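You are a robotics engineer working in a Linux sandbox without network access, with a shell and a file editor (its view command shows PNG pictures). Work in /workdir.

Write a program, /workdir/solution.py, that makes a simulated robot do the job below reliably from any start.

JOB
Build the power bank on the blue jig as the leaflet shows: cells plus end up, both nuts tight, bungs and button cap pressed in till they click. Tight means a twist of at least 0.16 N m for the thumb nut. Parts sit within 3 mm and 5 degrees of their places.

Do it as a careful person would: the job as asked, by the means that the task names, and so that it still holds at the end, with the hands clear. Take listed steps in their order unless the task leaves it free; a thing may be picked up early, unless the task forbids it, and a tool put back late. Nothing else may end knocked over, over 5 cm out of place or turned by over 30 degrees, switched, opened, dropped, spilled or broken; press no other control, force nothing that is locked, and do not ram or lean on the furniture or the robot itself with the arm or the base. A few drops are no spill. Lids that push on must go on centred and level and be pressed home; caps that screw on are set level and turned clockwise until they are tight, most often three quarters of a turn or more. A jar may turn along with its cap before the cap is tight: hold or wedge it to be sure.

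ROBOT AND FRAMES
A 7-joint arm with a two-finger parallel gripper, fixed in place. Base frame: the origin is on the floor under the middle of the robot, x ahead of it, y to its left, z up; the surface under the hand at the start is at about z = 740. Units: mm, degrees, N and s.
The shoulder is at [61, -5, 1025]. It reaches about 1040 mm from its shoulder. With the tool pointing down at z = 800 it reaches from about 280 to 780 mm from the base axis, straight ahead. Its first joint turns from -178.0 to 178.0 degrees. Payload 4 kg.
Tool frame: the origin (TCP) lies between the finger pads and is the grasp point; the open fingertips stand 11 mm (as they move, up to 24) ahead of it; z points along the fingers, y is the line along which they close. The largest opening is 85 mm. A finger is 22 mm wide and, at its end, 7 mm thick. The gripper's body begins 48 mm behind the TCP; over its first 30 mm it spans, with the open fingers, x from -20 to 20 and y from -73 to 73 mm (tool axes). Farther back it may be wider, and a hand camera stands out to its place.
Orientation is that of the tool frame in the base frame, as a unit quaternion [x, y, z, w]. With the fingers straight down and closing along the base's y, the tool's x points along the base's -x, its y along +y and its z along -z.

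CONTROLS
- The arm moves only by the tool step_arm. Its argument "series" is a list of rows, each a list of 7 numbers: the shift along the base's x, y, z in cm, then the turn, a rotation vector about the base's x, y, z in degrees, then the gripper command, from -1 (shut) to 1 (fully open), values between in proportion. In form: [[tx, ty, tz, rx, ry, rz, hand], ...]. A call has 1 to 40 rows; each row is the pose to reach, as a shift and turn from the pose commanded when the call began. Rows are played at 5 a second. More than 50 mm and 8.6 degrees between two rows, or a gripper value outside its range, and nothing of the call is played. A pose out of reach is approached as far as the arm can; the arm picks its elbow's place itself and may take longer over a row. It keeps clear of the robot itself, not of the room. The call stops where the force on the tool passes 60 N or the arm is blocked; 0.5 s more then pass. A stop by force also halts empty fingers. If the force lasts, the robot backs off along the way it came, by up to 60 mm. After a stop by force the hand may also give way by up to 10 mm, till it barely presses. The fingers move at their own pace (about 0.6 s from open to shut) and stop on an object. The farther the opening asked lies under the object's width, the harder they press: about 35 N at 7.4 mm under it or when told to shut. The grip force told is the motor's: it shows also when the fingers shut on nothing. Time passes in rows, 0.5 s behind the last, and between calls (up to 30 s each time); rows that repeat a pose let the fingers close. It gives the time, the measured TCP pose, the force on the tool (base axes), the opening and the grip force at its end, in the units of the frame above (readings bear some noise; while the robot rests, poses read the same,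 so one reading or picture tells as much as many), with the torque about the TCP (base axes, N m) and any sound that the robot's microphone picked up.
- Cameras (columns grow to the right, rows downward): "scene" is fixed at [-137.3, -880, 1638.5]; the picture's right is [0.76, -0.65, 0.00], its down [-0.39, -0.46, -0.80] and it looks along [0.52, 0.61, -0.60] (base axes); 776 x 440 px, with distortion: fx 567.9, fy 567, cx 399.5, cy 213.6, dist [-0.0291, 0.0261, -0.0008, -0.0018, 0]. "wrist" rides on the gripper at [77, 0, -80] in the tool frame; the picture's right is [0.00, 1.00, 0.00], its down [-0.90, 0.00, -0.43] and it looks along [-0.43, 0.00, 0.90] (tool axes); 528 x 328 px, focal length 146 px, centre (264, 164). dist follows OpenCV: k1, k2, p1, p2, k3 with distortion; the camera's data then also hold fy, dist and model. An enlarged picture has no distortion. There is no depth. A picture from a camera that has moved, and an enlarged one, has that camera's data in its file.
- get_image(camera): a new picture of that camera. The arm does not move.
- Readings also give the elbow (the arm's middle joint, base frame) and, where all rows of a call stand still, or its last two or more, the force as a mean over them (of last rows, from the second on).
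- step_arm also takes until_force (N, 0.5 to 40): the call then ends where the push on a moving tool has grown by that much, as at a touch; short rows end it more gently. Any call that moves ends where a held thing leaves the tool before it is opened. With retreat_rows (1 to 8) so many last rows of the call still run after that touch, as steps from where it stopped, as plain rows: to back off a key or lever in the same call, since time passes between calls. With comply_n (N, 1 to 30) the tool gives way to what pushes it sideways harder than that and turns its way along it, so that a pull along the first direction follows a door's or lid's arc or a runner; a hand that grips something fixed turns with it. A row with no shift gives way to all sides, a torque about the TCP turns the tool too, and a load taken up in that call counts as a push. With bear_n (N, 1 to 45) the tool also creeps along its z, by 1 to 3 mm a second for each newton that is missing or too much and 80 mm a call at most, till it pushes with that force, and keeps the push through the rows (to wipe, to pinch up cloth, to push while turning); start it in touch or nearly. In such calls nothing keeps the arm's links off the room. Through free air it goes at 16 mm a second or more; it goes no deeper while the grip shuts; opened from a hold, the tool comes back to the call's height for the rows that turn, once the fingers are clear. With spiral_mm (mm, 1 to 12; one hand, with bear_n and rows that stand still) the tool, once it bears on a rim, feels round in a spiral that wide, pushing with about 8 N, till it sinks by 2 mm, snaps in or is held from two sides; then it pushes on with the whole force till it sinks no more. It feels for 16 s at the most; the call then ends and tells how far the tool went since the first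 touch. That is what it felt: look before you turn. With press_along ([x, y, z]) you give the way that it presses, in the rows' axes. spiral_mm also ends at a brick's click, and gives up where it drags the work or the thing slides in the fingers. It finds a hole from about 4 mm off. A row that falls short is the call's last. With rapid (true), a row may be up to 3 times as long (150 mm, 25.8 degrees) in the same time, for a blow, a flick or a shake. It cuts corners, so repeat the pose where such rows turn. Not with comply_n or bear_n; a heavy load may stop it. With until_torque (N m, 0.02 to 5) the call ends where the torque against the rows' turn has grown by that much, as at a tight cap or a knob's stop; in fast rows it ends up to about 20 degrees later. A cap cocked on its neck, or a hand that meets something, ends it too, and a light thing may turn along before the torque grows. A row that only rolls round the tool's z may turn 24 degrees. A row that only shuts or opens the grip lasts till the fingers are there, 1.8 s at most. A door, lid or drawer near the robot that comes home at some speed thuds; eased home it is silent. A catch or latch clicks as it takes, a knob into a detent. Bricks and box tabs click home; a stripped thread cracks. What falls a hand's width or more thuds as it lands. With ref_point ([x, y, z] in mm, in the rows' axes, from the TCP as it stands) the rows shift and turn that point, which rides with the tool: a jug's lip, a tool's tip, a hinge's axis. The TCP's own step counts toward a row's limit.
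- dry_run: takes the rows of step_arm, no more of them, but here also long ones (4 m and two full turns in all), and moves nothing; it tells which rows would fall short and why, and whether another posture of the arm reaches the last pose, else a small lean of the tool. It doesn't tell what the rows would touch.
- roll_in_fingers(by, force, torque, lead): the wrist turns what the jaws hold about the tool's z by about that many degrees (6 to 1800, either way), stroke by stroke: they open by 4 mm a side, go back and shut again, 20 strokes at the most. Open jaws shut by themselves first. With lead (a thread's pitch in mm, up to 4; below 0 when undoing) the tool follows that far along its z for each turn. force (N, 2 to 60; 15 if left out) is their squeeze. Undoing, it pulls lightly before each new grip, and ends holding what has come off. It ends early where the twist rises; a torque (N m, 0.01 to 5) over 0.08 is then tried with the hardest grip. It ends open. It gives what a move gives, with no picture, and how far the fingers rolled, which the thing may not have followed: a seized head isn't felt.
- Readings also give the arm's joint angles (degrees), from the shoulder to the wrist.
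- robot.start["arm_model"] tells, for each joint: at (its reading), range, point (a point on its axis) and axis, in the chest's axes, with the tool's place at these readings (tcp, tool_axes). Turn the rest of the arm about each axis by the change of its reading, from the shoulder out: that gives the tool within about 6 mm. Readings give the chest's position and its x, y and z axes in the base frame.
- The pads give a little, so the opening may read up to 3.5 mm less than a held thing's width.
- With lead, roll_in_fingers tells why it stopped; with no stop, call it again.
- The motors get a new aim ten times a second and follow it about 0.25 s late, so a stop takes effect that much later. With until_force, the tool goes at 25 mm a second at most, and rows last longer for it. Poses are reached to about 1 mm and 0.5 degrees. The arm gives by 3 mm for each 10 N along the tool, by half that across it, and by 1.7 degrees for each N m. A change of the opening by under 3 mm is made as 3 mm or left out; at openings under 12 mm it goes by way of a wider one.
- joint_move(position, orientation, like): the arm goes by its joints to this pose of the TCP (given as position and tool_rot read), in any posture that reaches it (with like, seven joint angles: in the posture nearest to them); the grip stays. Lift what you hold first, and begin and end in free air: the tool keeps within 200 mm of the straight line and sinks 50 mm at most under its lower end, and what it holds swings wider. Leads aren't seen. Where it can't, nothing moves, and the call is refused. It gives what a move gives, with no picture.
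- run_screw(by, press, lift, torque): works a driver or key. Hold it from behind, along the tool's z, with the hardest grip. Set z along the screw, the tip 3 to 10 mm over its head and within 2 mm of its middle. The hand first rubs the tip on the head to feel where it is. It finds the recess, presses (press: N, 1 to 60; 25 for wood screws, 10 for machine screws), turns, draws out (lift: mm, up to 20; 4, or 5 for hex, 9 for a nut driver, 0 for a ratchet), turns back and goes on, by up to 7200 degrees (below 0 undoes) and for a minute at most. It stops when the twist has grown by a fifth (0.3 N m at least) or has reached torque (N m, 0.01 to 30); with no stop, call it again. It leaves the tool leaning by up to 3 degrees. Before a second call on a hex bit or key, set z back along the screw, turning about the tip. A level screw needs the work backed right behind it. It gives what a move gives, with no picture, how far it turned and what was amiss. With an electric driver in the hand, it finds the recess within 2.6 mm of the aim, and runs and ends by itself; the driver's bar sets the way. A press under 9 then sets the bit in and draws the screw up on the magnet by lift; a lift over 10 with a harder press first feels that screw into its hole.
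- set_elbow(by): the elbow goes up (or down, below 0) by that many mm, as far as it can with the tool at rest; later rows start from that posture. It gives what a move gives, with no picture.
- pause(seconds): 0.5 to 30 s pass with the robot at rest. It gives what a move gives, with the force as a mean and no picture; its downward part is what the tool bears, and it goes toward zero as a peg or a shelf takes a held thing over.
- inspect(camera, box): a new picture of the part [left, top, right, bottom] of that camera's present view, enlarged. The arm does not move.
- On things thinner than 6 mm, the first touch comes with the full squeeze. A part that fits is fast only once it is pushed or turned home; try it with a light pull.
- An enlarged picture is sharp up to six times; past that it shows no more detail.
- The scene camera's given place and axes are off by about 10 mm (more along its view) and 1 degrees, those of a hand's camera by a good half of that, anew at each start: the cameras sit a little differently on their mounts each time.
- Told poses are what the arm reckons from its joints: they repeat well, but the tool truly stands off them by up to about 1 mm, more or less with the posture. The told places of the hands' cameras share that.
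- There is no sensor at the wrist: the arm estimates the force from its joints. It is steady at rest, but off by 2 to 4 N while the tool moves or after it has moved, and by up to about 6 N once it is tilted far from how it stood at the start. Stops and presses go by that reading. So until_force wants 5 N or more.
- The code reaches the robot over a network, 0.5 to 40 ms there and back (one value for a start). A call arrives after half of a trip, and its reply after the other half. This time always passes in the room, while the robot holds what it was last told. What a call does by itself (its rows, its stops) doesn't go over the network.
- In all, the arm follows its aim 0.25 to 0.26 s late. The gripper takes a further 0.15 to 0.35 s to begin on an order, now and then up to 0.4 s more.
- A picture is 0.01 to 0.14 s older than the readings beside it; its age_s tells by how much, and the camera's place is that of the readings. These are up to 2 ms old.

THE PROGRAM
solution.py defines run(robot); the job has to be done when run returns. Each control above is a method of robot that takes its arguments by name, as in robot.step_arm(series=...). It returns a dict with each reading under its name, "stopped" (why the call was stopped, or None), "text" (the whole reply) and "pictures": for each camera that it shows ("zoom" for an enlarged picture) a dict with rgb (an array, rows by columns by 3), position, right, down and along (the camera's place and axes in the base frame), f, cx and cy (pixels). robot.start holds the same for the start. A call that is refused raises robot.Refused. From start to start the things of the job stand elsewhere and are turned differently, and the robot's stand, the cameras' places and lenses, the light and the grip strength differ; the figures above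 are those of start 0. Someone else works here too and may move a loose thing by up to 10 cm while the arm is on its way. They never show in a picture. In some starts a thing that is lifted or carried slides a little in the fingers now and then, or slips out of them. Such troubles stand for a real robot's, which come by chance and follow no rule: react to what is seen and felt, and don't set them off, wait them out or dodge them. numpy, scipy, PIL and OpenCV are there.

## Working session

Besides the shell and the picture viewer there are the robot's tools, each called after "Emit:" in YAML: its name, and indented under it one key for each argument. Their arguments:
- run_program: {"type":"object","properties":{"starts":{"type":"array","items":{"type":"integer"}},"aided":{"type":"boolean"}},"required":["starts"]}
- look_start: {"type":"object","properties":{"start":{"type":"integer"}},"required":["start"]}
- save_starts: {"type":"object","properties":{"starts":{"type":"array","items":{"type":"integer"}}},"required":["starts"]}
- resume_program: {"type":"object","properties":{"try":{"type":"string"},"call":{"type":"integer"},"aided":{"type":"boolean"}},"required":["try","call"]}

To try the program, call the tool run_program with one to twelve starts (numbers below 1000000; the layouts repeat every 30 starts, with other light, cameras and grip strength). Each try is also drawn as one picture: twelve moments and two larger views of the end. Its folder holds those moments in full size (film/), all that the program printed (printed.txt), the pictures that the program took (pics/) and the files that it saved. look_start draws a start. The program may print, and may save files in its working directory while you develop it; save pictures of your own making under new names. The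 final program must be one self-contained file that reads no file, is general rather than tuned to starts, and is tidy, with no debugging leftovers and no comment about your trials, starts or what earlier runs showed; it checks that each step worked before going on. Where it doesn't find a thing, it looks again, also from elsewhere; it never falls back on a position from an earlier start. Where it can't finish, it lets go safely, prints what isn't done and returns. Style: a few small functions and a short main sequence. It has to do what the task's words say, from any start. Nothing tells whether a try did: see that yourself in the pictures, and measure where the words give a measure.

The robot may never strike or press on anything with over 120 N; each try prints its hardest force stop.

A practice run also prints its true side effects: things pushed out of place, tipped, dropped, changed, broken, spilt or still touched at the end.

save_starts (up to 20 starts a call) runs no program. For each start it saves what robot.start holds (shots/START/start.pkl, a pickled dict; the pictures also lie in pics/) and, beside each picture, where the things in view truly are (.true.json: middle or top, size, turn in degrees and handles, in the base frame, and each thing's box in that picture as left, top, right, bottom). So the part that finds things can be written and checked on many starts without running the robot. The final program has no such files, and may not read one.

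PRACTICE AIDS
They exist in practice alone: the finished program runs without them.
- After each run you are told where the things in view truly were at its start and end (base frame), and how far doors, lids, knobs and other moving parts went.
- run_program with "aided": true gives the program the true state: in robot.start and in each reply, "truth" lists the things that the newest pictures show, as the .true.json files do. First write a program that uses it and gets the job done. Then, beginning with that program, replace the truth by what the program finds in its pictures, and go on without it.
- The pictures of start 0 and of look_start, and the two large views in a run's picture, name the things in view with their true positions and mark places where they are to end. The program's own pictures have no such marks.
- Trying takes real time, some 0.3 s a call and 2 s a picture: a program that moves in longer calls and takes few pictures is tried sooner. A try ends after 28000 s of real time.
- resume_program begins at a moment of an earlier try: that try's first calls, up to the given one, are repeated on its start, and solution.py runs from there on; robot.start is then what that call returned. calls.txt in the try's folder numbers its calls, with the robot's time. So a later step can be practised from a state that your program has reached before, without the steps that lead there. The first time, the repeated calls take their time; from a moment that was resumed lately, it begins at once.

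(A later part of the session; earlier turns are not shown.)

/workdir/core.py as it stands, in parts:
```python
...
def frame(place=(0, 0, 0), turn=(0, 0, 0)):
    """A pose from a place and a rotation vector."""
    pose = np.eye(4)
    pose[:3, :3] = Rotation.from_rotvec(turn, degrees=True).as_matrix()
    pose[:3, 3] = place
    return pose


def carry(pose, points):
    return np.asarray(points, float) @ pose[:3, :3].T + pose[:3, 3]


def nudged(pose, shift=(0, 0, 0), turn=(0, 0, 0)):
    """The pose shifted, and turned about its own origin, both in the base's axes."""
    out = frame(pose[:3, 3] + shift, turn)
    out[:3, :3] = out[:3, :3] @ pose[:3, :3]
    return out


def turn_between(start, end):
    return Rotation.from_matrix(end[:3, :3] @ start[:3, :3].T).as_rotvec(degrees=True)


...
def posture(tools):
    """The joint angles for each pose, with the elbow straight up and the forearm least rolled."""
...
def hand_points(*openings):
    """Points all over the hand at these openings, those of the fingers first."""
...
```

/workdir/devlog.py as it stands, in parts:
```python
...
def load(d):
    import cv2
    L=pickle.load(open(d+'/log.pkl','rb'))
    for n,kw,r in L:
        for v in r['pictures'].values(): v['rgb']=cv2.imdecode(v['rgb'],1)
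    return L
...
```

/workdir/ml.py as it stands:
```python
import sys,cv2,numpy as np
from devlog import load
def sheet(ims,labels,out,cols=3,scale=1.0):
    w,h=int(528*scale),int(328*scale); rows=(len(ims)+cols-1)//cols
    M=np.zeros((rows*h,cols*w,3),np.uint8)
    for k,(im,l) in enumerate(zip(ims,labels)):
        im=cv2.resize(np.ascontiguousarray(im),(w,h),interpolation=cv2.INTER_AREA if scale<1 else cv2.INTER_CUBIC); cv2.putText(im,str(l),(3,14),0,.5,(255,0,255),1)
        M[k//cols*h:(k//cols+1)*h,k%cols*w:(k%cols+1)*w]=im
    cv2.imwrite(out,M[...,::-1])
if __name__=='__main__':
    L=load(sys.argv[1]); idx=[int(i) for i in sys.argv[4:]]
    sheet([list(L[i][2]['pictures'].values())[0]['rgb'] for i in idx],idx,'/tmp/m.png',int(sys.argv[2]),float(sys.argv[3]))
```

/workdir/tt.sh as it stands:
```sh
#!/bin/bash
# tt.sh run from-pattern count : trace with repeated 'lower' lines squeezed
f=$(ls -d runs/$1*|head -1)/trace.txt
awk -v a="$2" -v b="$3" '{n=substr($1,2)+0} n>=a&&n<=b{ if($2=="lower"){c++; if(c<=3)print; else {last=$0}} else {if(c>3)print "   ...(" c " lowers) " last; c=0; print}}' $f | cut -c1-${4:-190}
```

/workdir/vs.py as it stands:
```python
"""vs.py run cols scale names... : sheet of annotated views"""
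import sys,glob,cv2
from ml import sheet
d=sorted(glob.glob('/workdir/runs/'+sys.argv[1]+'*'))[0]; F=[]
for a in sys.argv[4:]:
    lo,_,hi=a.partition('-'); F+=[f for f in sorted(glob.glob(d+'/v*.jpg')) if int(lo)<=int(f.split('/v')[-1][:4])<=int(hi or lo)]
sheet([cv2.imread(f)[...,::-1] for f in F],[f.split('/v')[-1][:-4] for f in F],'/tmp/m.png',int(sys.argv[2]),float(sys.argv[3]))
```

View /tmp/m.png

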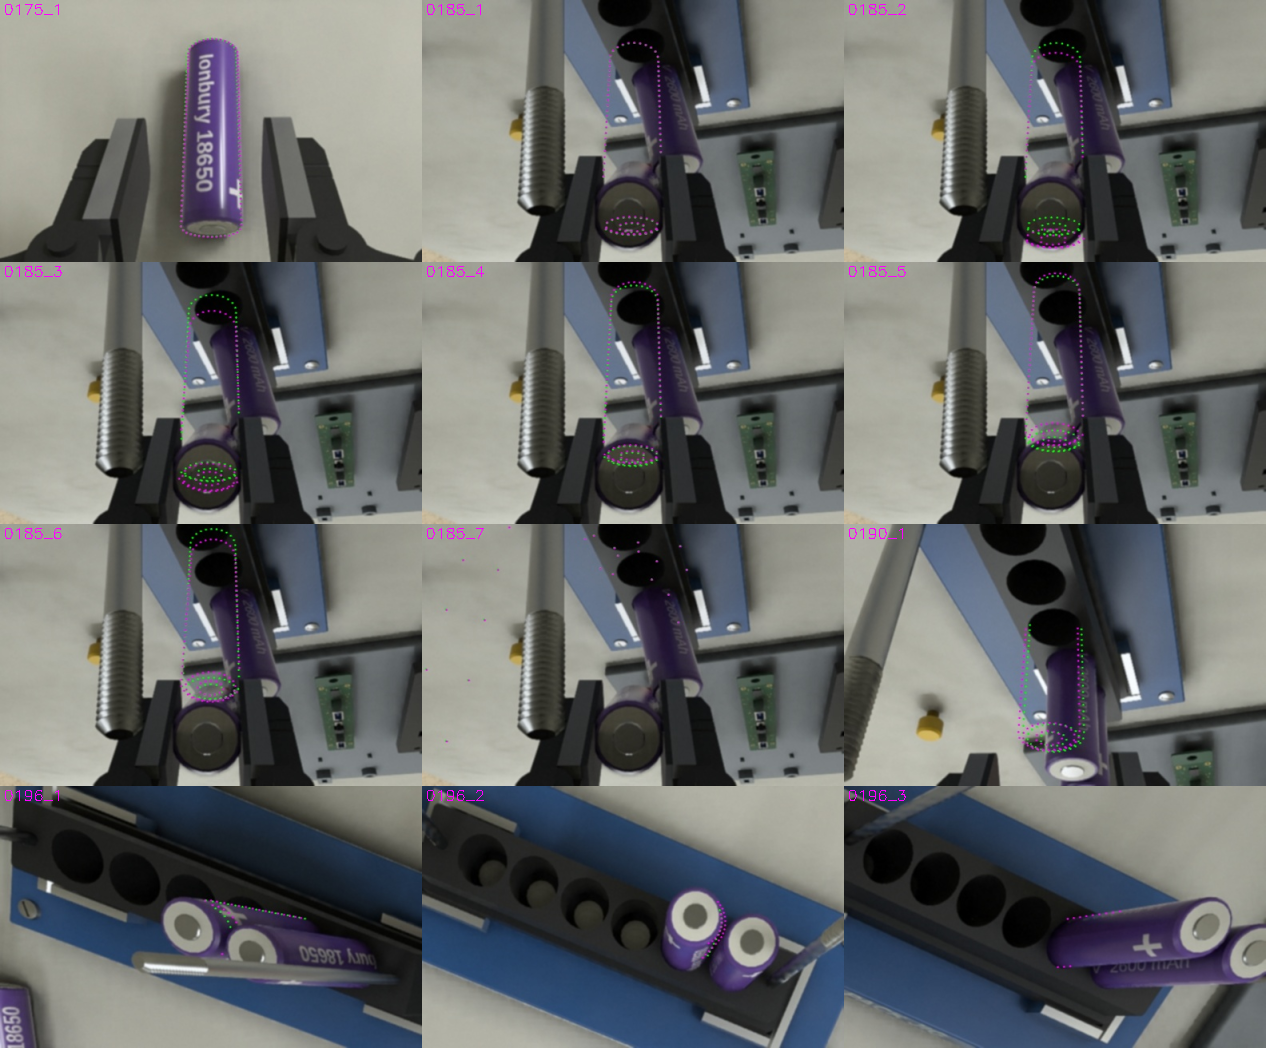

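```bash
cd /workdir && python - <<'E'
import pickle,glob,numpy as np
L=pickle.load(open('runs/027_start101/log.pkl','rb'))
for i in range(176,189):
    n,kw,r=L[i]; print(i,n,len(kw.get('series',[])),r.get('position'),r.get('wrist_force'),r.get('wrist_torque'),r.get('opening'),r.get('grip_force'),r.get('heard'),(r.get('stopped') or '')[:60])
import re
for d in sorted(glob.glob('runs/02[0-7]_*')):
    try: T=open(d+'/trace.txt').read().split('\n')
    except: continue
    for k,t in enumerate(T):
        if '] held' in t and '] held' in T[k+1]:
            a,b=float(t.split()[2]),float(T[k+1].split()[2])
            turn=float(T[k+1].split('turn [')[1].split(',')[1])
            if max(a,b)<0.36 or (b>a+0.05 and abs(turn)>8):
                h=[x for x in T[:k] if '] hover' in x][-1].split()[2].split('(')[0]; p=[x for x in T[:k] if '] plan' in x][-1].split('tool z')[1]
                nxt=[x for x in T[k+2:k+14] if 'TROUBLE' in x or 'confirm' in x][:1]
                print(d[5:],t.split()[0],h,a,b,turn,p,nxt and nxt[0][:60])
E
```

```text
176 step_arm 2 [276.4, 393.9, 785.8] [0.9, -1.3, 2.1] [0.2, 0.33, 0.2] 29.4 0.0 None 
177 step_arm 9 [276.3, 394.3, 764.0] [1.0, -2.1, 1.5] [0.16, 0.28, 0.27] 29.4 0.1 None 
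178 step_arm 3 [276.2, 394.3, 764.0] [1.0, -1.7, 1.6] [0.15, 0.26, 0.28] 17.9 28.3 None 
179 step_arm 4 [276.3, 394.0, 785.8] [0.8, -1.8, 0.4] [0.16, 0.15, 0.22] 17.9 27.4 None 
180 step_arm 20 [477.6, 289.0, 947.6] [-1.2, -0.3, -0.8] [-0.04, -0.13, -0.04] 17.9 29.0 None 
181 step_arm 10 [550.7, 216.1, 862.2] [0.5, 12.2, 10.3] [-0.3, -0.09, 0.35] 17.9 28.5 None 
182 step_arm 7 [550.1, 209.4, 986.8] [-1.4, 2.4, -1.5] [-0.43, -0.05, 0.24] 17.9 27.9 None 
183 joint_move 0 [549.5, 209.4, 992.9] [-1.2, 1.7, -0.3] [-0.25, -0.09, 0.17] 17.9 27.9 None 
184 step_arm 5 [550.1, 209.7, 856.0] [-1.1, 1.0, 0.4] [0.01, -0.23, 0.12] 17.9 28.4 None 
185 inspect 0 None None None None None None 
186 step_arm 3 [549.9, 208.3, 849.7] [-0.5, 0.8, -0.6] [0.07, -0.06, 0.17] 17.9 28.2 None 
187 step_arm 13 [549.7, 208.1, 827.1] [-1.5, 1.0, -0.2] [-0.11, -0.01, 0.27] 17.9 28.8 None stopped in row 11: the force on the tool changed by as much 
188 step_arm 3 [550.8, 208.3, 827.5] [0.3, 2.3, 0.4] [-0.22, 0.05, 0.26] 30.1 0.1 None 
022_start1 [282] pillar 0.18 0.26 10.41  [0.0, 0.0, -1.0] [-0.0, 0.0, -1.0] held [-4.0, -0.0, 49.6] [300] confirm pillar(546.8,123.0,799.5 y90.0 t0.0 s0.48) [-0
022_start7 [499] bung 0.49 0.57 -10.3  [-0.01, 0.0, -1.0] [0.0, 0.0, -1.0] held [0.0, 8.0, 22.56] []
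023_start3 [104] cradle 0.14 0.18 -0.94  [-0.2, -0.57, -0.8] [0.4, 0.77, -0.5] held [-56.95, 69.0, 55.99] []
023_start7 [839] cradle 0.14 0.16 -0.18  [-0.37, 0.22, -0.9] [0.4, 0.77, -0.5] held [-91.59, 69.0, 67.99] []
024_start30 [96] cradle 0.17 0.32 -0.62  [-0.12, 0.01, -0.99] [-0.08, 0.09, -0.99] held [-75.0, 69.0, 19.49] []
024_start30 [122] cradle 0.13 0.15 -0.9  [-0.41, 0.44, -0.8] [0.76, 0.41, -0.5] held [-56.95, 69.0, 55.99] []
024_start32 [451] pillar 0.24 0.33 5.81  [0.0, 0.0, -1.0] [0.0, 0.0, -1.0] held [-4.0, -0.0, 49.6] []
024_start32 [674] spacer 0.28 0.36 15.32  [-0.53, -0.69, -0.5] [-0.0, 0.5, -0.87] held [-3.5, -0.0, 27.39] [679] confirm spacer(546.8,35.3,836.1 y90.1 t0.0 s0.75) [0.0
024_start45 [103] cradle 0.17 0.32 -1.57  [-0.18, 0.13, -0.98] [-0.12, 0.03, -0.99] held [-67.0, 69.0, 18.49] []
024_start45 [123] cradle 0.13 0.15 0.88  [-0.58, 0.15, -0.8] [0.37, 0.78, -0.5] held [-56.95, 69.0, 54.99] []
024_start45 [290] cell 0.3 0.57 8.08  [-0.01, 0.0, -1.0] [-0.0, 0.0, -1.0] held [-58.5, -0.0, 19.51] []
024_start45 [412] sleeve 0.09 0.26 -0.11  [-0.42, 0.65, -0.63] [-0.69, 0.17, -0.71] held [67.16, -78.0, 103.75] []
026_start60 [372] spacer 0.21 0.22 0.49  [-0.11, 0.15, -0.98] [0.0, -0.0, -1.0] held [2.0, 4.5, 21.58] []
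026_start60 [391] spacer 0.22 0.22 0.09  [-0.12, 0.16, -0.98] [0.0, -0.0, -1.0] held [2.0, 4.5, 21.58] []
026_start60 [410] spacer 0.23 0.23 0.22  [-0.11, 0.13, -0.99] [0.0, -0.0, -1.0] held [2.0, 4.5, 21.58] []
026_start60 [430] spacer 0.23 0.27 -0.21  [0.02, -0.02, -1.0] [-0.06, -0.06, -1.0] held [-1.88, 4.5, 21.26] [460] confirm spacer(546.6,75.4,836.4 y90.0 t0.0 s0.53) [-0.
026_start72 [114] cell 0.19 0.25 -0.66  [0.0, 0.0, -1.0] [0.0, -0.0, -1.0] held [0.0, -0.0, 68.01] []
027_start101 [185] cell 0.14 0.2 -1.96  [0.73, -0.46, -0.51] [-0.13, -0.48, -0.87] held [24.25, -0.0, 69.37] [190] confirm cell(545.1,196.0,789.0 y90.3 t0.0 s0.14) [-1.2
027_start104 [542] sleeve 0.19 0.34 -1.73  [0.66, 0.26, -0.71] [-0.4, 0.58, -0.71] held [67.16, -78.0, 103.75] [566] confirm sleeve(546.7,104.5,806.0 y90.0 t0.0 s0.64) [0.
027_start105 [100] cradle 0.22 0.31 -1.34  [-0.19, -0.03, -0.98] [-0.12, 0.03, -0.99] held [-67.0, 69.0, 19.49] []
027_start105 [124] cradle 0.15 0.2 -0.79  [-0.62, 0.16, -0.77] [-0.06, 0.76, -0.64] held [-80.1, 69.0, 84.41] [154] confirm cradle(546.5,154.3,763.6 y90.0 t0.0 s0.49) [0.
027_start108 [1018] bung 0.61 0.77 10.49  [0.43, -0.25, -0.87] [0.3, -0.4, -0.87] held [-7.0, 8.0, 21.3] []
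027_start109 [495] sleeve 0.32 0.6 11.29  [0.71, 0.01, -0.71] [-0.0, 0.71, -0.71] held [-62.35, -0.0, 74.07] [500] TROUBLE the part did not go in
```

```bash
cd /workdir && python - <<'E'
import glob,numpy as np
for d in sorted(glob.glob('runs/02[0-7]_*')):
    try: T=open(d+'/trace.txt').read().split('\n')
    except: continue
    for k,t in enumerate(T):
        if '] held' in t and '] held' in T[k+1]:
            a,b=float(t.split()[2]),float(T[k+1].split()[2])
            turn=float(T[k+1].split('turn [')[1].split(',')[1])
            h=[x for x in T[:k] if '] hover' in x][-1].split()[2].split('(')[0]; p=[x for x in T[:k] if '] plan' in x][-1].split('tool z')[1]
            gf=[x for x in T[:k] if '] grip' in x][-1].split()[3]
            zt=eval(p.split(']')[0]+']')
            if h in('cell','pillar') and zt[2]>-0.9 or abs(turn)>5 and b>0.4:
                print(d[5:],t.split()[0],h,a,b,'turn',turn,T[k+1].split('shift')[1].split('turn')[0],'gf',gf,zt[2],p.split('held')[1])
E
```

```text
021_start6 [190] cell 0.73 0.73 turn 0.15  [-0.21, 0.01, 0.37]  gf 25.7 -0.87  [-28.25, -0.0, 63.37]
021_start6 [233] pillar 0.39 0.5 turn -3.58  [-1.7, -0.05, -0.2]  gf 27.4 -0.87  [-15.0, -0.0, 54.94]
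022_start1 [240] cell 0.53 0.57 turn -0.81  [0.32, -0.04, 0.39]  gf 17.6 -0.5  [24.25, -0.0, 69.37]
022_start10 [191] cell 0.68 0.68 turn -0.28  [-0.44, 0.16, 0.14]  gf 31.8 -0.86  [-28.25, -0.0, 63.37]
022_start10 [322] spacer 0.49 0.44 turn 6.94  [0.26, 0.04, -0.6]  gf 33.2 -0.99  [-1.56, -0.0, 26.46]
022_start11 [319] spacer 0.45 0.43 turn 13.44  [-0.13, 0.15, 0.21]  gf 22.4 -0.98  [-1.56, -0.0, 27.46]
022_start13 [193] cell 0.64 0.64 turn -0.01  [-0.15, -0.06, 0.2]  gf 22.3 -0.87  [-49.86, -0.0, 50.76]
022_start5 [298] spacer 0.5 0.48 turn -5.18  [0.41, -0.07, -0.95]  gf 30.8 -1.0  [0.0, -0.0, 25.6]
022_start7 [499] bung 0.49 0.57 turn -10.3  [0.17, 0.47, -0.92]  gf 24.6 -1.0  [0.0, 8.0, 22.56]
022_start8 [233] cell 0.62 0.65 turn 5.68  [-0.93, -0.01, 2.76]  gf 26.8 -0.97  [2.0, 32.25, 15.21]
022_start8 [255] cell 0.51 0.52 turn -1.15  [0.43, 0.31, 0.04]  gf 23.2 -0.5  [24.25, -0.0, 70.87]
022_start8 [393] cell 0.51 0.53 turn -1.48  [0.67, 0.15, -0.1]  gf 22.4 -0.5  [24.25, -0.0, 69.37]
024_start30 [280] cell 0.43 0.43 turn -1.23  [0.67, 0.12, 0.3]  gf 25.1 -0.5  [26.25, -0.0, 73.37]
024_start30 [385] pillar 0.67 0.68 turn -0.39  [0.71, -0.05, -0.44]  gf 31.9 -0.87  [-31.84, -0.0, 43.6]
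024_start31 [182] cell 0.48 0.53 turn -1.24  [0.5, -0.08, -0.39]  gf 23.5 -0.5  [24.25, -0.0, 72.37]
024_start31 [307] cell 0.43 0.47 turn -1.27  [0.66, 0.17, 0.45]  gf 23.0 -0.87  [28.25, -0.0, 63.37]
024_start32 [293] cell 0.33 0.38 turn -0.6  [0.48, -0.05, 1.18]  gf 30.1 -0.5  [28.25, -0.0, 75.37]
024_start32 [427] cell 0.39 0.42 turn 1.69  [0.06, -0.28, 0.57]  gf 38.3 -0.5  [24.25, -0.0, 69.37]
024_start32 [595] pillar 0.44 0.55 turn -5.01  [-1.3, -0.08, -1.68]  gf 32.0 -0.87  [-15.0, -0.0, 54.94]
024_start34 [334] cell 0.42 0.5 turn -0.78  [0.25, 0.26, 0.08]  gf 31.6 -0.5  [24.25, -0.0, 73.37]
024_start35 [347] spacer 0.49 0.47 turn -5.41  [0.76, -0.15, -1.28]  gf 33.0 -1.0  [0.0, -0.0, 25.6]
024_start38 [166] cell 0.63 0.63 turn -0.51  [-0.1, -0.07, -0.03]  gf 24.4 -0.77  [-41.41, -0.0, 57.97]
024_start39 [207] cell 0.61 0.62 turn 0.54  [-0.65, 0.04, 0.89]  gf 26.5 -0.86  [1.88, 32.25, 14.9]
024_start39 [233] cell 0.55 0.56 turn -2.03  [0.38, -0.15, 0.66]  gf 23.1 -0.49  [24.25, -0.0, 72.37]
024_start40 [190] cell 0.49 0.47 turn -0.52  [0.4, 0.31, 0.2]  gf 27.3 -0.51  [24.25, -0.0, 69.37]
024_start40 [273] cell 0.68 0.66 turn 0.76  [-0.13, -0.06, 0.97]  gf 26.5 -0.86  [29.72, -0.0, 41.14]
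024_start40 [366] cell 0.67 0.66 turn -0.15  [0.01, -0.03, 0.11]  gf 29.5 -0.87  [-27.72, -0.0, 37.14]
024_start40 [442] cell 0.59 0.6 turn 1.93  [-1.08, 0.06, 0.81]  gf 32.2 -0.87  [-2.0, 32.25, 15.21]
024_start40 [467] cell 0.63 0.63 turn 0.46  [0.33, -0.06, -0.24]  gf 27.8 -0.86  [-49.86, -0.0, 50.76]
024_start40 [572] pillar 0.75 0.75 turn -0.66  [0.18, -0.32, -0.09]  gf 33.9 -0.87  [31.84, -0.0, 43.6]
024_start40 [1037] cap 0.62 0.66 turn 8.62  [-1.15, -0.04, 2.69]  gf 28.8 -0.77  [-6.56, -0.0, 31.13]
024_start42 [248] cell 0.63 0.64 turn -0.17  [-0.57, 0.14, 0.61]  gf 31.8 -0.86  [-30.25, -0.0, 59.37]
024_start42 [326] cell 0.35 0.49 turn -1.87  [0.93, -0.22, 0.82]  gf 32.2 -0.49  [24.25, -0.0, 70.87]
024_start42 [476] pillar 0.67 0.67 turn -0.47  [-0.21, 0.04, 0.15]  gf 30.4 -0.87  [-31.84, -0.0, 43.6]
024_start45 [290] cell 0.3 0.57 turn 8.08  [-0.05, -0.05, 1.66]  gf 20.1 -1.0  [-58.5, -0.0, 19.51]
024_start45 [317] cell 0.52 0.53 turn -1.09  [0.68, -0.45, -0.16]  gf 20.8 -0.51  [26.25, -0.0, 72.37]
024_start45 [460] cell 0.59 0.6 turn -1.39  [0.67, -0.11, -0.15]  gf 24.4 -0.5  [24.25, -0.0, 73.37]
024_start45 [542] pillar 0.81 0.82 turn -1.34  [-0.66, -0.19, -0.04]  gf 25.3 -0.5  [15.0, -0.0, 58.44]
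024_start47 [204] cell 0.6 0.61 turn -0.3  [-0.22, 0.04, 0.47]  gf 32.6 -0.87  [-49.86, -0.0, 49.76]
024_start47 [269] cell 0.22 0.49 turn -1.68  [2.05, 0.15, 1.31]  gf 28.2 -0.5  [24.25, -0.0, 73.37]
024_start47 [357] cell 0.55 0.56 turn -1.21  [0.59, 0.17, 0.42]  gf 30.0 -0.5  [26.25, -0.0, 73.37]
024_start47 [454] pillar 0.69 0.7 turn -0.42  [-0.87, 0.05, 0.97]  gf 28.8 -0.87  [-31.84, -0.0, 43.6]
024_start47 [593] pillar 0.68 0.68 turn -0.29  [-0.37, -0.01, 0.67]  gf 28.0 -0.87  [-31.84, -0.0, 43.6]
024_start47 [693] spacer 0.49 0.47 turn -5.42  [0.91, 0.07, -1.56]  gf 37.0 -1.0  [0.0, -0.0, 25.6]
025_start35 [121] cap 0.62 0.54 turn -11.86  [0.49, -0.1, -1.08]  gf 34.1 -1.0  [0.0, -0.0, 34.99]
026_start60 [220] cell 0.46 0.47 turn -0.91  [0.14, 0.32, 0.24]  gf 27.4 -0.86  [30.25, -0.0, 63.37]
026_start61 [193] cell 0.59 0.59 turn 0.34  [-0.38, -0.03, 0.34]  gf 24.5 -0.87  [-32.25, -0.0, 63.37]
026_start62 [262] pillar 0.53 0.56 turn -1.51  [0.21, -0.06, -1.1]  gf 24.7 -0.87  [-15.0, -0.0, 54.94]
026_start62 [335] spacer 0.39 0.41 turn 20.5  [-1.85, 0.08, 11.12]  gf 29.4 -0.94  [-9.08, -0.0, 26.06]
026_start65 [229] cell 0.55 0.49 turn -0.53  [0.13, 0.08, 0.16]  gf 19.6 -0.51  [26.25, -0.0, 72.37]
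026_start66 [194] cell 0.64 0.63 turn -0.13  [-0.64, -0.04, 0.76]  gf 19.6 -0.86  [-30.25, -0.0, 63.37]
026_start66 [239] pillar 0.72 0.73 turn 1.84  [-0.17, 0.13, 0.82]  gf 20.7 -0.86  [15.0, -0.0, 54.94]
026_start66 [280] spacer 0.43 0.42 turn -5.05  [0.25, -0.09, -0.67]  gf 20.6 -1.0  [0.0, -0.0, 25.6]
026_start67 [535] cap 0.65 0.69 turn 10.21  [-1.38, -0.11, 2.81]  gf 27.5 -0.77  [-6.56, -0.0, 31.13]
026_start68 [241] pillar 0.66 0.67 turn -0.36  [0.55, -0.06, -0.53]  gf 26.5 -0.87  [-31.84, -0.0, 43.6]
026_start69 [489] cap 0.63 0.58 turn -10.58  [3.78, -0.03, -6.07]  gf 24.6 -0.94  [-5.61, -0.0, 29.0]
026_start70 [195] cell 0.67 0.68 turn -0.14  [-0.31, 0.08, 0.44]  gf 19.4 -0.87  [-30.25, -0.0, 59.37]
026_start72 [213] cell 0.39 0.44 turn -0.79  [0.4, 0.76, 0.21]  gf 24.3 -0.5  [26.25, -0.0, 74.37]
026_start72 [315] cell 0.37 0.37 turn -1.36  [0.01, 0.29, 0.17]  gf 24.5 -0.86  [28.25, -0.0, 63.37]
026_start72 [402] spacer 0.42 0.41 turn -5.43  [0.41, 0.05, -0.57]  gf 23.8 -0.98  [1.56, -0.0, 27.46]
027_start100 [203] cell 0.58 0.58 turn 0.34  [-0.02, -0.21, 0.64]  gf 26.2 -0.87  [-30.25, -0.0, 63.37]
027_start101 [185] cell 0.14 0.2 turn -1.96  [-2.01, -0.08, -3.38]  gf 28.3 -0.51  [24.25, -0.0, 69.37]
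027_start102 [223] cell 0.39 0.4 turn 0.17  [-0.53, -0.15, 0.23]  gf 24.2 -0.87  [28.25, -0.0, 63.37]
027_start103 [196] cell 0.65 0.66 turn 0.03  [-0.25, -0.06, 0.46]  gf 27.9 -0.87  [-30.25, -0.0, 59.37]
027_start103 [285] pillar 0.7 0.71 turn 0.47  [0.03, 0.02, 0.2]  gf 31.3 -0.87  [-31.84, -0.0, 43.6]
027_start104 [207] cell 0.52 0.55 turn -1.39  [0.63, -0.44, 0.05]  gf 25.7 -0.5  [26.25, -0.0, 75.37]
027_start104 [336] pillar 0.7 0.71 turn -0.47  [-0.6, 0.07, 0.47]  gf 28.1 -0.87  [-31.84, -0.0, 43.6]
027_start105 [299] cell 0.51 0.54 turn -1.42  [0.42, -0.19, -0.56]  gf 26.1 -0.5  [26.25, -0.0, 73.37]
027_start105 [325] cell 0.58 0.58 turn 0.08  [-0.68, 0.01, 0.67]  gf 25.6 -0.87  [-32.25, -0.0, 74.37]
027_start105 [345] pillar 0.17 0.46 turn -6.8  [-0.1, -0.08, 14.57]  gf 33.0 -1.0  [-4.0, -0.0, 49.6]
027_start107 [222] cell 0.67 0.68 turn -0.67  [-0.62, 0.03, 0.86]  gf 33.9 -0.87  [-27.72, -0.0, 37.14]
027_start107 [360] spacer 0.43 0.42 turn -5.86  [0.64, 0.1, -0.85]  gf 40.4 -1.0  [0.0, -0.0, 25.6]
027_start107 [423] spacer 0.45 0.44 turn -5.94  [0.88, 0.11, -1.39]  gf 33.9 -1.0  [0.0, -0.0, 25.6]
027_start108 [197] cell 0.6 0.61 turn -0.57  [-0.75, 0.12, 0.93]  gf 28.1 -0.87  [-49.86, -0.0, 49.76]
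027_start108 [355] pillar 0.71 0.71 turn -0.34  [-0.41, 0.01, 0.54]  gf 34.7 -0.87  [-31.84, -0.0, 43.6]
027_start108 [1018] bung 0.61 0.77 turn 10.49  [-3.15, 0.44, 3.47]  gf 28.1 -0.87  [-7.0, 8.0, 21.3]
027_start109 [189] cell 0.27 0.58 turn -5.32  [0.9, -0.17, 8.84]  gf 28.9 -1.0  [0.0, -0.0, 63.01]
027_start109 [495] sleeve 0.32 0.6 turn 11.29  [-0.71, 0.08, -8.12]  gf 35.1 -0.71  [-62.35, -0.0, 74.07]
```

```bash
cd /workdir && python - <<'E'
import pickle,numpy as np,core as C
from scipy.spatial.transform import Rotation as R
L=pickle.load(open('runs/027_start101/log.pkl','rb'))
P=lambda r:C.frame(r['position'],R.from_quat(r['tool_rot']).as_rotvec(degrees=True))
held=C.frame((24.25,0,69.37),(0,210,0))
np.set_printoptions(precision=0,suppress=True)
for i in (180,181):
    s=P(L[i-1][2])
    for row in L[i][1]['series'][::1 if i==181 else 3]:
        p=C.nudged(s,np.array(row[:3])*10,row[3:6]); c=C.carry(p@held,C.CELL.corners); h=C.carry(p,C.hand_points(18))
        rod=np.array([546,275]); allp=np.vstack([c,h]); d=np.hypot(np.linalg.norm(allp[:,:2]-rod,axis=1),np.maximum(allp[:,2]-872,0))
        print(i,p[:3,3],(p@held)[:3,3],'low cell',c[:,2].min().round(),'hand',h[:,2].min().round(),'rod',d.min().round(),C.posture(p))
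    print(L[i][2]['joint angles'],L[i][2]['time_s'], C.turn_between(p,P(L[i][2])))
E
```

```text
180 [276. 394. 807.] [336. 354. 793.] low cell 784.0 hand 785.0 rod 222.0 [  91.   61.    0.   86.   47.   80. -155.]
180 [276. 394. 871.] [336. 354. 857.] low cell 848.0 hand 849.0 rod 222.0 [  91.   54.    0.   87.   46.   85. -151.]
180 [291. 390. 917.] [354. 356. 897.] low cell 888.0 hand 893.0 rod 210.0 [  89.   44.    0.   93.   48.   80. -145.]
180 [337. 375. 924.] [399. 362. 888.] low cell 880.0 hand 898.0 rod 168.0 [  80.   30.    0.  108.   53.   56. -129.]
180 [381. 355. 931.] [435. 359. 881.] low cell 874.0 hand 904.0 rod 134.0 [ 63.  21.   0. 112.  40.  38. -89.]
180 [424. 330. 938.] [462. 345. 877.] low cell 871.0 hand 912.0 rod 101.0 [ 46.  22.   0. 102.   8.  42. -31.]
180 [465. 299. 946.] [485. 315. 877.] low cell 872.0 hand 921.0 rod 64.0 [36. 30.  0. 85. -1. 64.  1.]
[11.1, 40.5, -43.1, 77.4, 26.3, 75.4, -12.9] 342.4 [-2.  3.  6.]
181 [490. 277. 950.] [500. 288. 878.] low cell 875.0 hand 924.0 rod 40.0 [34. 37.  0. 72.  1. 78. 14.]
181 [503. 265. 952.] [508. 273. 880.] low cell 877.0 hand 926.0 rod 31.0 [33. 41.  0. 65.  4. 85. 20.]
181 [515. 252. 955.] [517. 255. 881.] low cell 879.0 hand 928.0 rod 29.0 [33. 44.  0. 60.  7. 91. 25.]
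181 [527. 239. 957.] [526. 237. 884.] low cell 882.0 hand 930.0 rod 37.0 [33. 47.  0. 55. 10. 96. 31.]
181 [538. 224. 960.] [535. 217. 887.] low cell 886.0 hand 933.0 rod 52.0 [ 34.  50.   0.  51.  15. 100.  36.]
181 [549. 210. 962.] [546. 197. 890.] low cell 890.0 hand 935.0 rod 71.0 [ 34.  52.   0.  48.  19. 103.  42.]
181 [549. 210. 927.] [546. 197. 855.] low cell 854.0 hand 900.0 rod 69.0 [34. 53.  0. 52. 19. 98. 40.]
181 [549. 210. 891.] [546. 197. 819.] low cell 819.0 hand 865.0 rod 45.0 [34. 55.  0. 55. 19. 93. 38.]
181 [549. 210. 856.] [546. 197. 784.] low cell 784.0 hand 829.0 rod 26.0 [34. 57.  0. 57. 19. 89. 37.]
181 [549. 210. 856.] [546. 197. 784.] low cell 784.0 hand 829.0 rod 26.0 [34. 57.  0. 57. 19. 89. 37.]
[20.7, 61.8, -36.9, 55.5, 45.5, 98.8, 22.5] 344.9 [ 0. -0.  0.]
```

```bash
cd /workdir && ./tt.sh 026_start72 100 330 150 | grep -v "vote\|hover\|grip\|measure" | head -50; rm -f /tmp/m.png; python vs.py 026_start72 4 0.6 114
```

```text
[105] plan 0.35 18.3 [11, 11] drop 0 tool z [0.0, 0.0, -1.0] [0.0, -0.0, -1.0] held [0.0, -0.0, 68.01]
[109] lower [0] end [-0.16, 0.06, 0.57] False [0.7, 0.2, 0.5] [-0.02, -0.02, 0.18] 29.5
[114] held 0.19 shift [0.24, 0.15, 0.11] turn [-0.0, 0.01, -0.0] 18.0
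[114] held 0.25 shift [0.75, 0.17, 7.73] turn [0.0, -0.66, -0.0] 18.0
[114] guide cradle(546.4,105.1,763.7 y90.2 t0.0 s0.47) [-0.0, -0.07, 0.0]
[116] lower [19, -3] end [0.37, 0.13, 8.57] True [1.0, 0.1, 1.1] [0.12, 0.07, 0.02] 18.0
[117] lower [-3] end [0.2, 0.3, 8.27] True [-0.9, -0.9, 1.9] [0.06, -0.13, 0.02] 18.0
[119] lower [8.27, -3.0] end [-0.35, -0.57, 7.97] True [0.1, 0.0, 1.1] [0.0, 0.0, 0.01] 18.0
   ...(16 lowers) [138] lower [-3] end [0.8, 0.3, 6.97] True [0.4, -0.6, 1.2] [0.18, -0.03, 0.17] 18.0
[140] TROUBLE the part did not go in
[146] around False cell(360.7,-106.5,748.4 y-50.6 t89.9 s0.47)
[147] astray [-99.6, 26.1, -56.3, 123.7, 30.8, 45.6, 3.8] [-56.61, 15.51, -0.0, 125.03, 0.0, 39.45, 37.11] [0.14, 0.02, -0.29]
[156] plan 10.39 18.3 [11, 11] drop 0 tool z [-0.7, -0.51, -0.5] [-0.35, -0.35, -0.87] held [24.25, -0.0, 74.37]
[158] astray [14.6, 63.9, 12.4, 80.5, 16.8, 89.4, -150.1] [8.03, 64.63, 0.0, 80.37, 23.98, 91.98, -157.68] [4.66, -1.37, 7.67]
[162] TROUBLE stopped in row 5: the arm was blocked (hand on something outside)
[169] plan 12.19 18.3 [11, 11] drop 0 tool z [-0.7, -0.51, -0.5] [-0.35, -0.35, -0.87] held [24.25, -0.0, 73.37]
[172] TROUBLE stopped in row 5: the arm was blocked (hand on something outside)
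[179] plan 13.6 18.3 [11, 11] drop 0 tool z [-0.67, -0.55, -0.5] [-0.35, -0.35, -0.87] held [26.25, -0.0, 73.37]
[181] astray [22.4, 64.7, 23.8, 82.8, 10.5, 85.5, -148.6] [9.46, 63.92, 0.0, 82.49, 25.33, 89.92, -164.14] [4.36, 0.29, 7.9]
[185] TROUBLE the cell was out of reach
[192] plan 15.61 18.3 [11, 11] drop 0 tool z [-0.67, -0.55, -0.5] [-0.35, -0.35, -0.87] held [26.25, -0.0, 73.37]
[195] TROUBLE stopped in row 5: the arm was blocked (hand on something outside)
[202] plan 18.01 18.3 [11, 11] drop 0 tool z [-0.66, -0.56, -0.5] [-0.35, -0.35, -0.87] held [26.25, -0.0, 74.37]
[207] lower [0] end [0.86, -0.56, -0.07] False [-1.4, 1.9, 0.0] [-0.18, -0.04, 0.51] 29.2
[213] held 0.39 shift [0.21, 0.6, 0.38] turn [-0.01, -0.06, 0.01] 18.0
[213] held 0.44 shift [0.4, 0.76, 0.21] turn [-0.02, -0.79, 0.01] 18.0
[213] guide cradle(545.8,104.9,763.7 y90.2 t0.0 s0.61) [-0.6, -0.24, 0.01]
[215] lower [19, -3] end [0.55, -0.16, -0.13] False [-1.8, 0.6, 5.9] [-0.06, 0.11, 0.17] 18.0
[218] confirm cell(546.8,52.5,789.2 y90.2 t0.0 s0.48) [0.18, -0.1, 0.26]
[218] checkpoint 218
[218] ===== cell -31.5
[224] plan 0.34 18.3 [11, 11] drop 0 tool z [-0.0, -0.0, -1.0] [0.0, -0.0, -1.0] held [0.0, -0.0, 68.01]
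[228] lower [0] end [0.52, 0.17, -0.02] False [0.2, -1.5, 0.1] [0.36, -0.11, 0.15] 28.8
[233] held 0.48 shift [0.39, -0.09, -0.08] turn [-0.02, 0.23, -0.0] 18.5
[233] held 0.47 shift [0.15, -0.08, 0.36] turn [-0.02, 0.6, -0.0] 18.5
[233] guide cradle(546.1,104.8,763.7 y90.2 t0.0 s0.46) [-0.36, -0.31, 0.0]
[235] lower [19, -3] end [0.03, 0.05, -0.05] True [-0.2, -0.5, 0.1] [0.14, -0.13, 0.14] 18.5
[238] confirm cell(546.1,73.4,789.1 y90.3 t0.0 s0.58) [-0.37, -0.23, 0.14]
[238] checkpoint 238
[238] ===== cell -10.5
[244] plan 0.34 18.3 [11, 11] drop 0 tool z [0.0, 0.0, -1.0] [0.0, -0.0, -1.0] held [0.0, -0.0, 68.01]
[248] lower [0] end [-0.22, 0.25, 0.26] False [0.7, -0.6, 0.3] [0.09, -0.07, -0.04] 28.8
[252] held 0.51 shift [0.89, 0.07, 0.67] turn [-0.01, -0.22, -0.0] 18.0
[252] held 0.53 shift [2.42, 0.08, -1.54] turn [0.01, -2.05, 0.0] 18.0
[252] guide cradle(546.2,104.9,763.7 y90.2 t0.0 s0.48) [-0.24, -0.2, 0.0]
[254] lower [19, -3] end [0.35, 0.19, 1.62] True [-1.2, -1.1, 0.2] [0.25, -0.1, 0.38] 18.0
[257] confirm cell(546.5,94.0,789.3 y90.3 t0.0 s0.61) [0.02, -0.59, 0.31]
[257] checkpoint 257
[257] ===== cell 10.5
[263] plan 0.41 18.3 [11, 11] drop 0 tool z [0.0, -0.0, -1.0] [0.0, -0.0, -1.0] held [0.0, -0.0, 68.01]
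```

View /tmp/m.png

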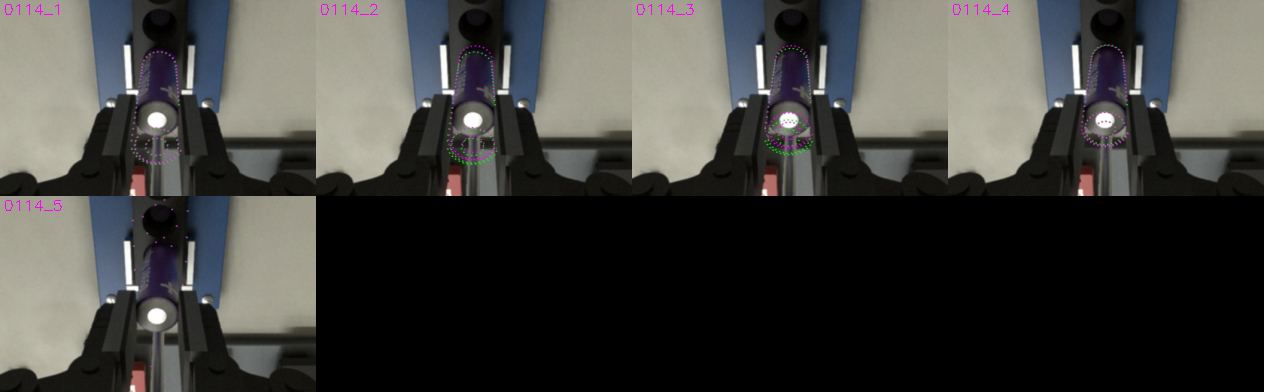

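```bash
cd /workdir && ./tt.sh 027_start107 443 510 170 | grep -v "vote\|hover\|grip\|held\ 0" ; ./tt.sh 027_start100 355 440 170 | grep -v "vote\|hover\|grip\|held\ 0"; tail -12 runs/027_start100/printed.txt | cut -c1-150;  rm -f /tmp/m.png; python vs.py 027_start107 3 0.7 450-490
```

```text
[443] INJECT [571.8, -122.2, 914.5] 14.5
[444] TROUBLE injected: the held thing left the tool
[450] around False board(562.9,-142.6,764.9 y-24.1 t130.0 s0.27)
[456] measure board(583.2,-153.5,764.0 y-18.4 t130.1 s0.22) board(586.4,-156.4,762.3 y-24.0 t118.2 s0.42)
[456] plan 8.7 1.8 [21, 11] drop 0 tool z [0.28, 0.4, -0.87] [0.46, 0.34, -0.82] held [-64.0, 0.9, 29.37]
[458] astray [-75.6, 78.3, -84.7, 102.3, 63.4, 57.6, 137.4] [-35.34, 41.44, -0.0, 103.75, -44.06, 44.14, -132.34] [-0.16, -0.45, -0.38]
[468] lower [0] end [-0.2, -0.17, -0.08] False [2.8, -2.3, 0.5] [0.26, 0.34, 0.18] 22.5
[476] lower [1, -6] end [-0.25, -0.52, -0.59] True [1.2, -2.1, 2.3] [-0.13, 0.2, 0.2] 1.5
[485] measure board(356.6,-406.2,740.1 y128.6 t1.4 s0.44) board(356.6,-406.2,740.0 y128.6 t2.4 s0.43)
[485] TROUBLE there is no way to get at the board
[491] measure board(362.4,-413.1,739.8 y128.7 t0.9 s0.65) board(362.4,-413.0,739.7 y128.6 t2.3 s0.65)
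[491] plan 4.46 7.2 [11, 11] drop 0 tool z [-0.01, -0.0, -1.0] [0.0, 0.0, -1.0] held [32.0, -0.0, 27.05]
[495] lower [0] end [0.35, 0.15, 0.12] False [2.0, -1.7, 1.2] [0.2, 0.3, 0.0] 18.0
[499] astray [-41.2, 46.2, -66.6, 95.1, 44.7, 69.8, 54.1] [-3.37, 28.19, -0.0, 96.61, -0.0, 55.21, 93.33] [0.02, 0.27, -0.66]
[504] guide rod(546.6,74.1,861.4 y-0.0 t0.0 s0.38) [0.43, 0.14, 0.0]
[506] lower [32, -3] end [0.21, -0.7, -0.27] True [0.5, -1.4, 2.8] [0.02, 0.17, 0.1] 7.2
[509] confirm board(546.6,4.5,839.8 y89.7 t0.0 s0.48) [0.53, -0.48, -0.48]
[509] checkpoint 509
[509] ===== sleeve 0
[355] INJECT [582.0, -17.3, 913.7] 14.8
[356] TROUBLE injected: the held thing left the tool
                        ~~~~~~~~~~^^^^^^^^^^^^
  File "/workdir/core.py", line 1063, in leads
    for other in self.discover(kind, views, on_things)[:3]:
                 ~~~~~~~~~~~~~^^^^^^^^^^^^^^^^^^^^^^^^
  File "/workdir/core.py", line 1015, in discover
    found.append(search(kind, near, spot, 8 + 0.18 * max(kind.size), self.floors(kind, spot), 2))
                                                                     ~~~~~~~~~~~^^^^^^^^^^^^
  File "/workdir/core.py", line 993, in floors
    levels |= set(thing.kind.floors or [round(thing.top - self.table)] * thing.seated)
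                                       ~~~~~~~~~~~~~~~~~~~~~~~~~~~~~~~~^~~~~~~~~~~~~~
TypeError: can't multiply sequence by non-int of type 'numpy.bool'
real time 1098 cpu 124 MB 372 calls 363 pics 116grep: warning: stray \ before white space
grep: warning: stray \ before white space
```

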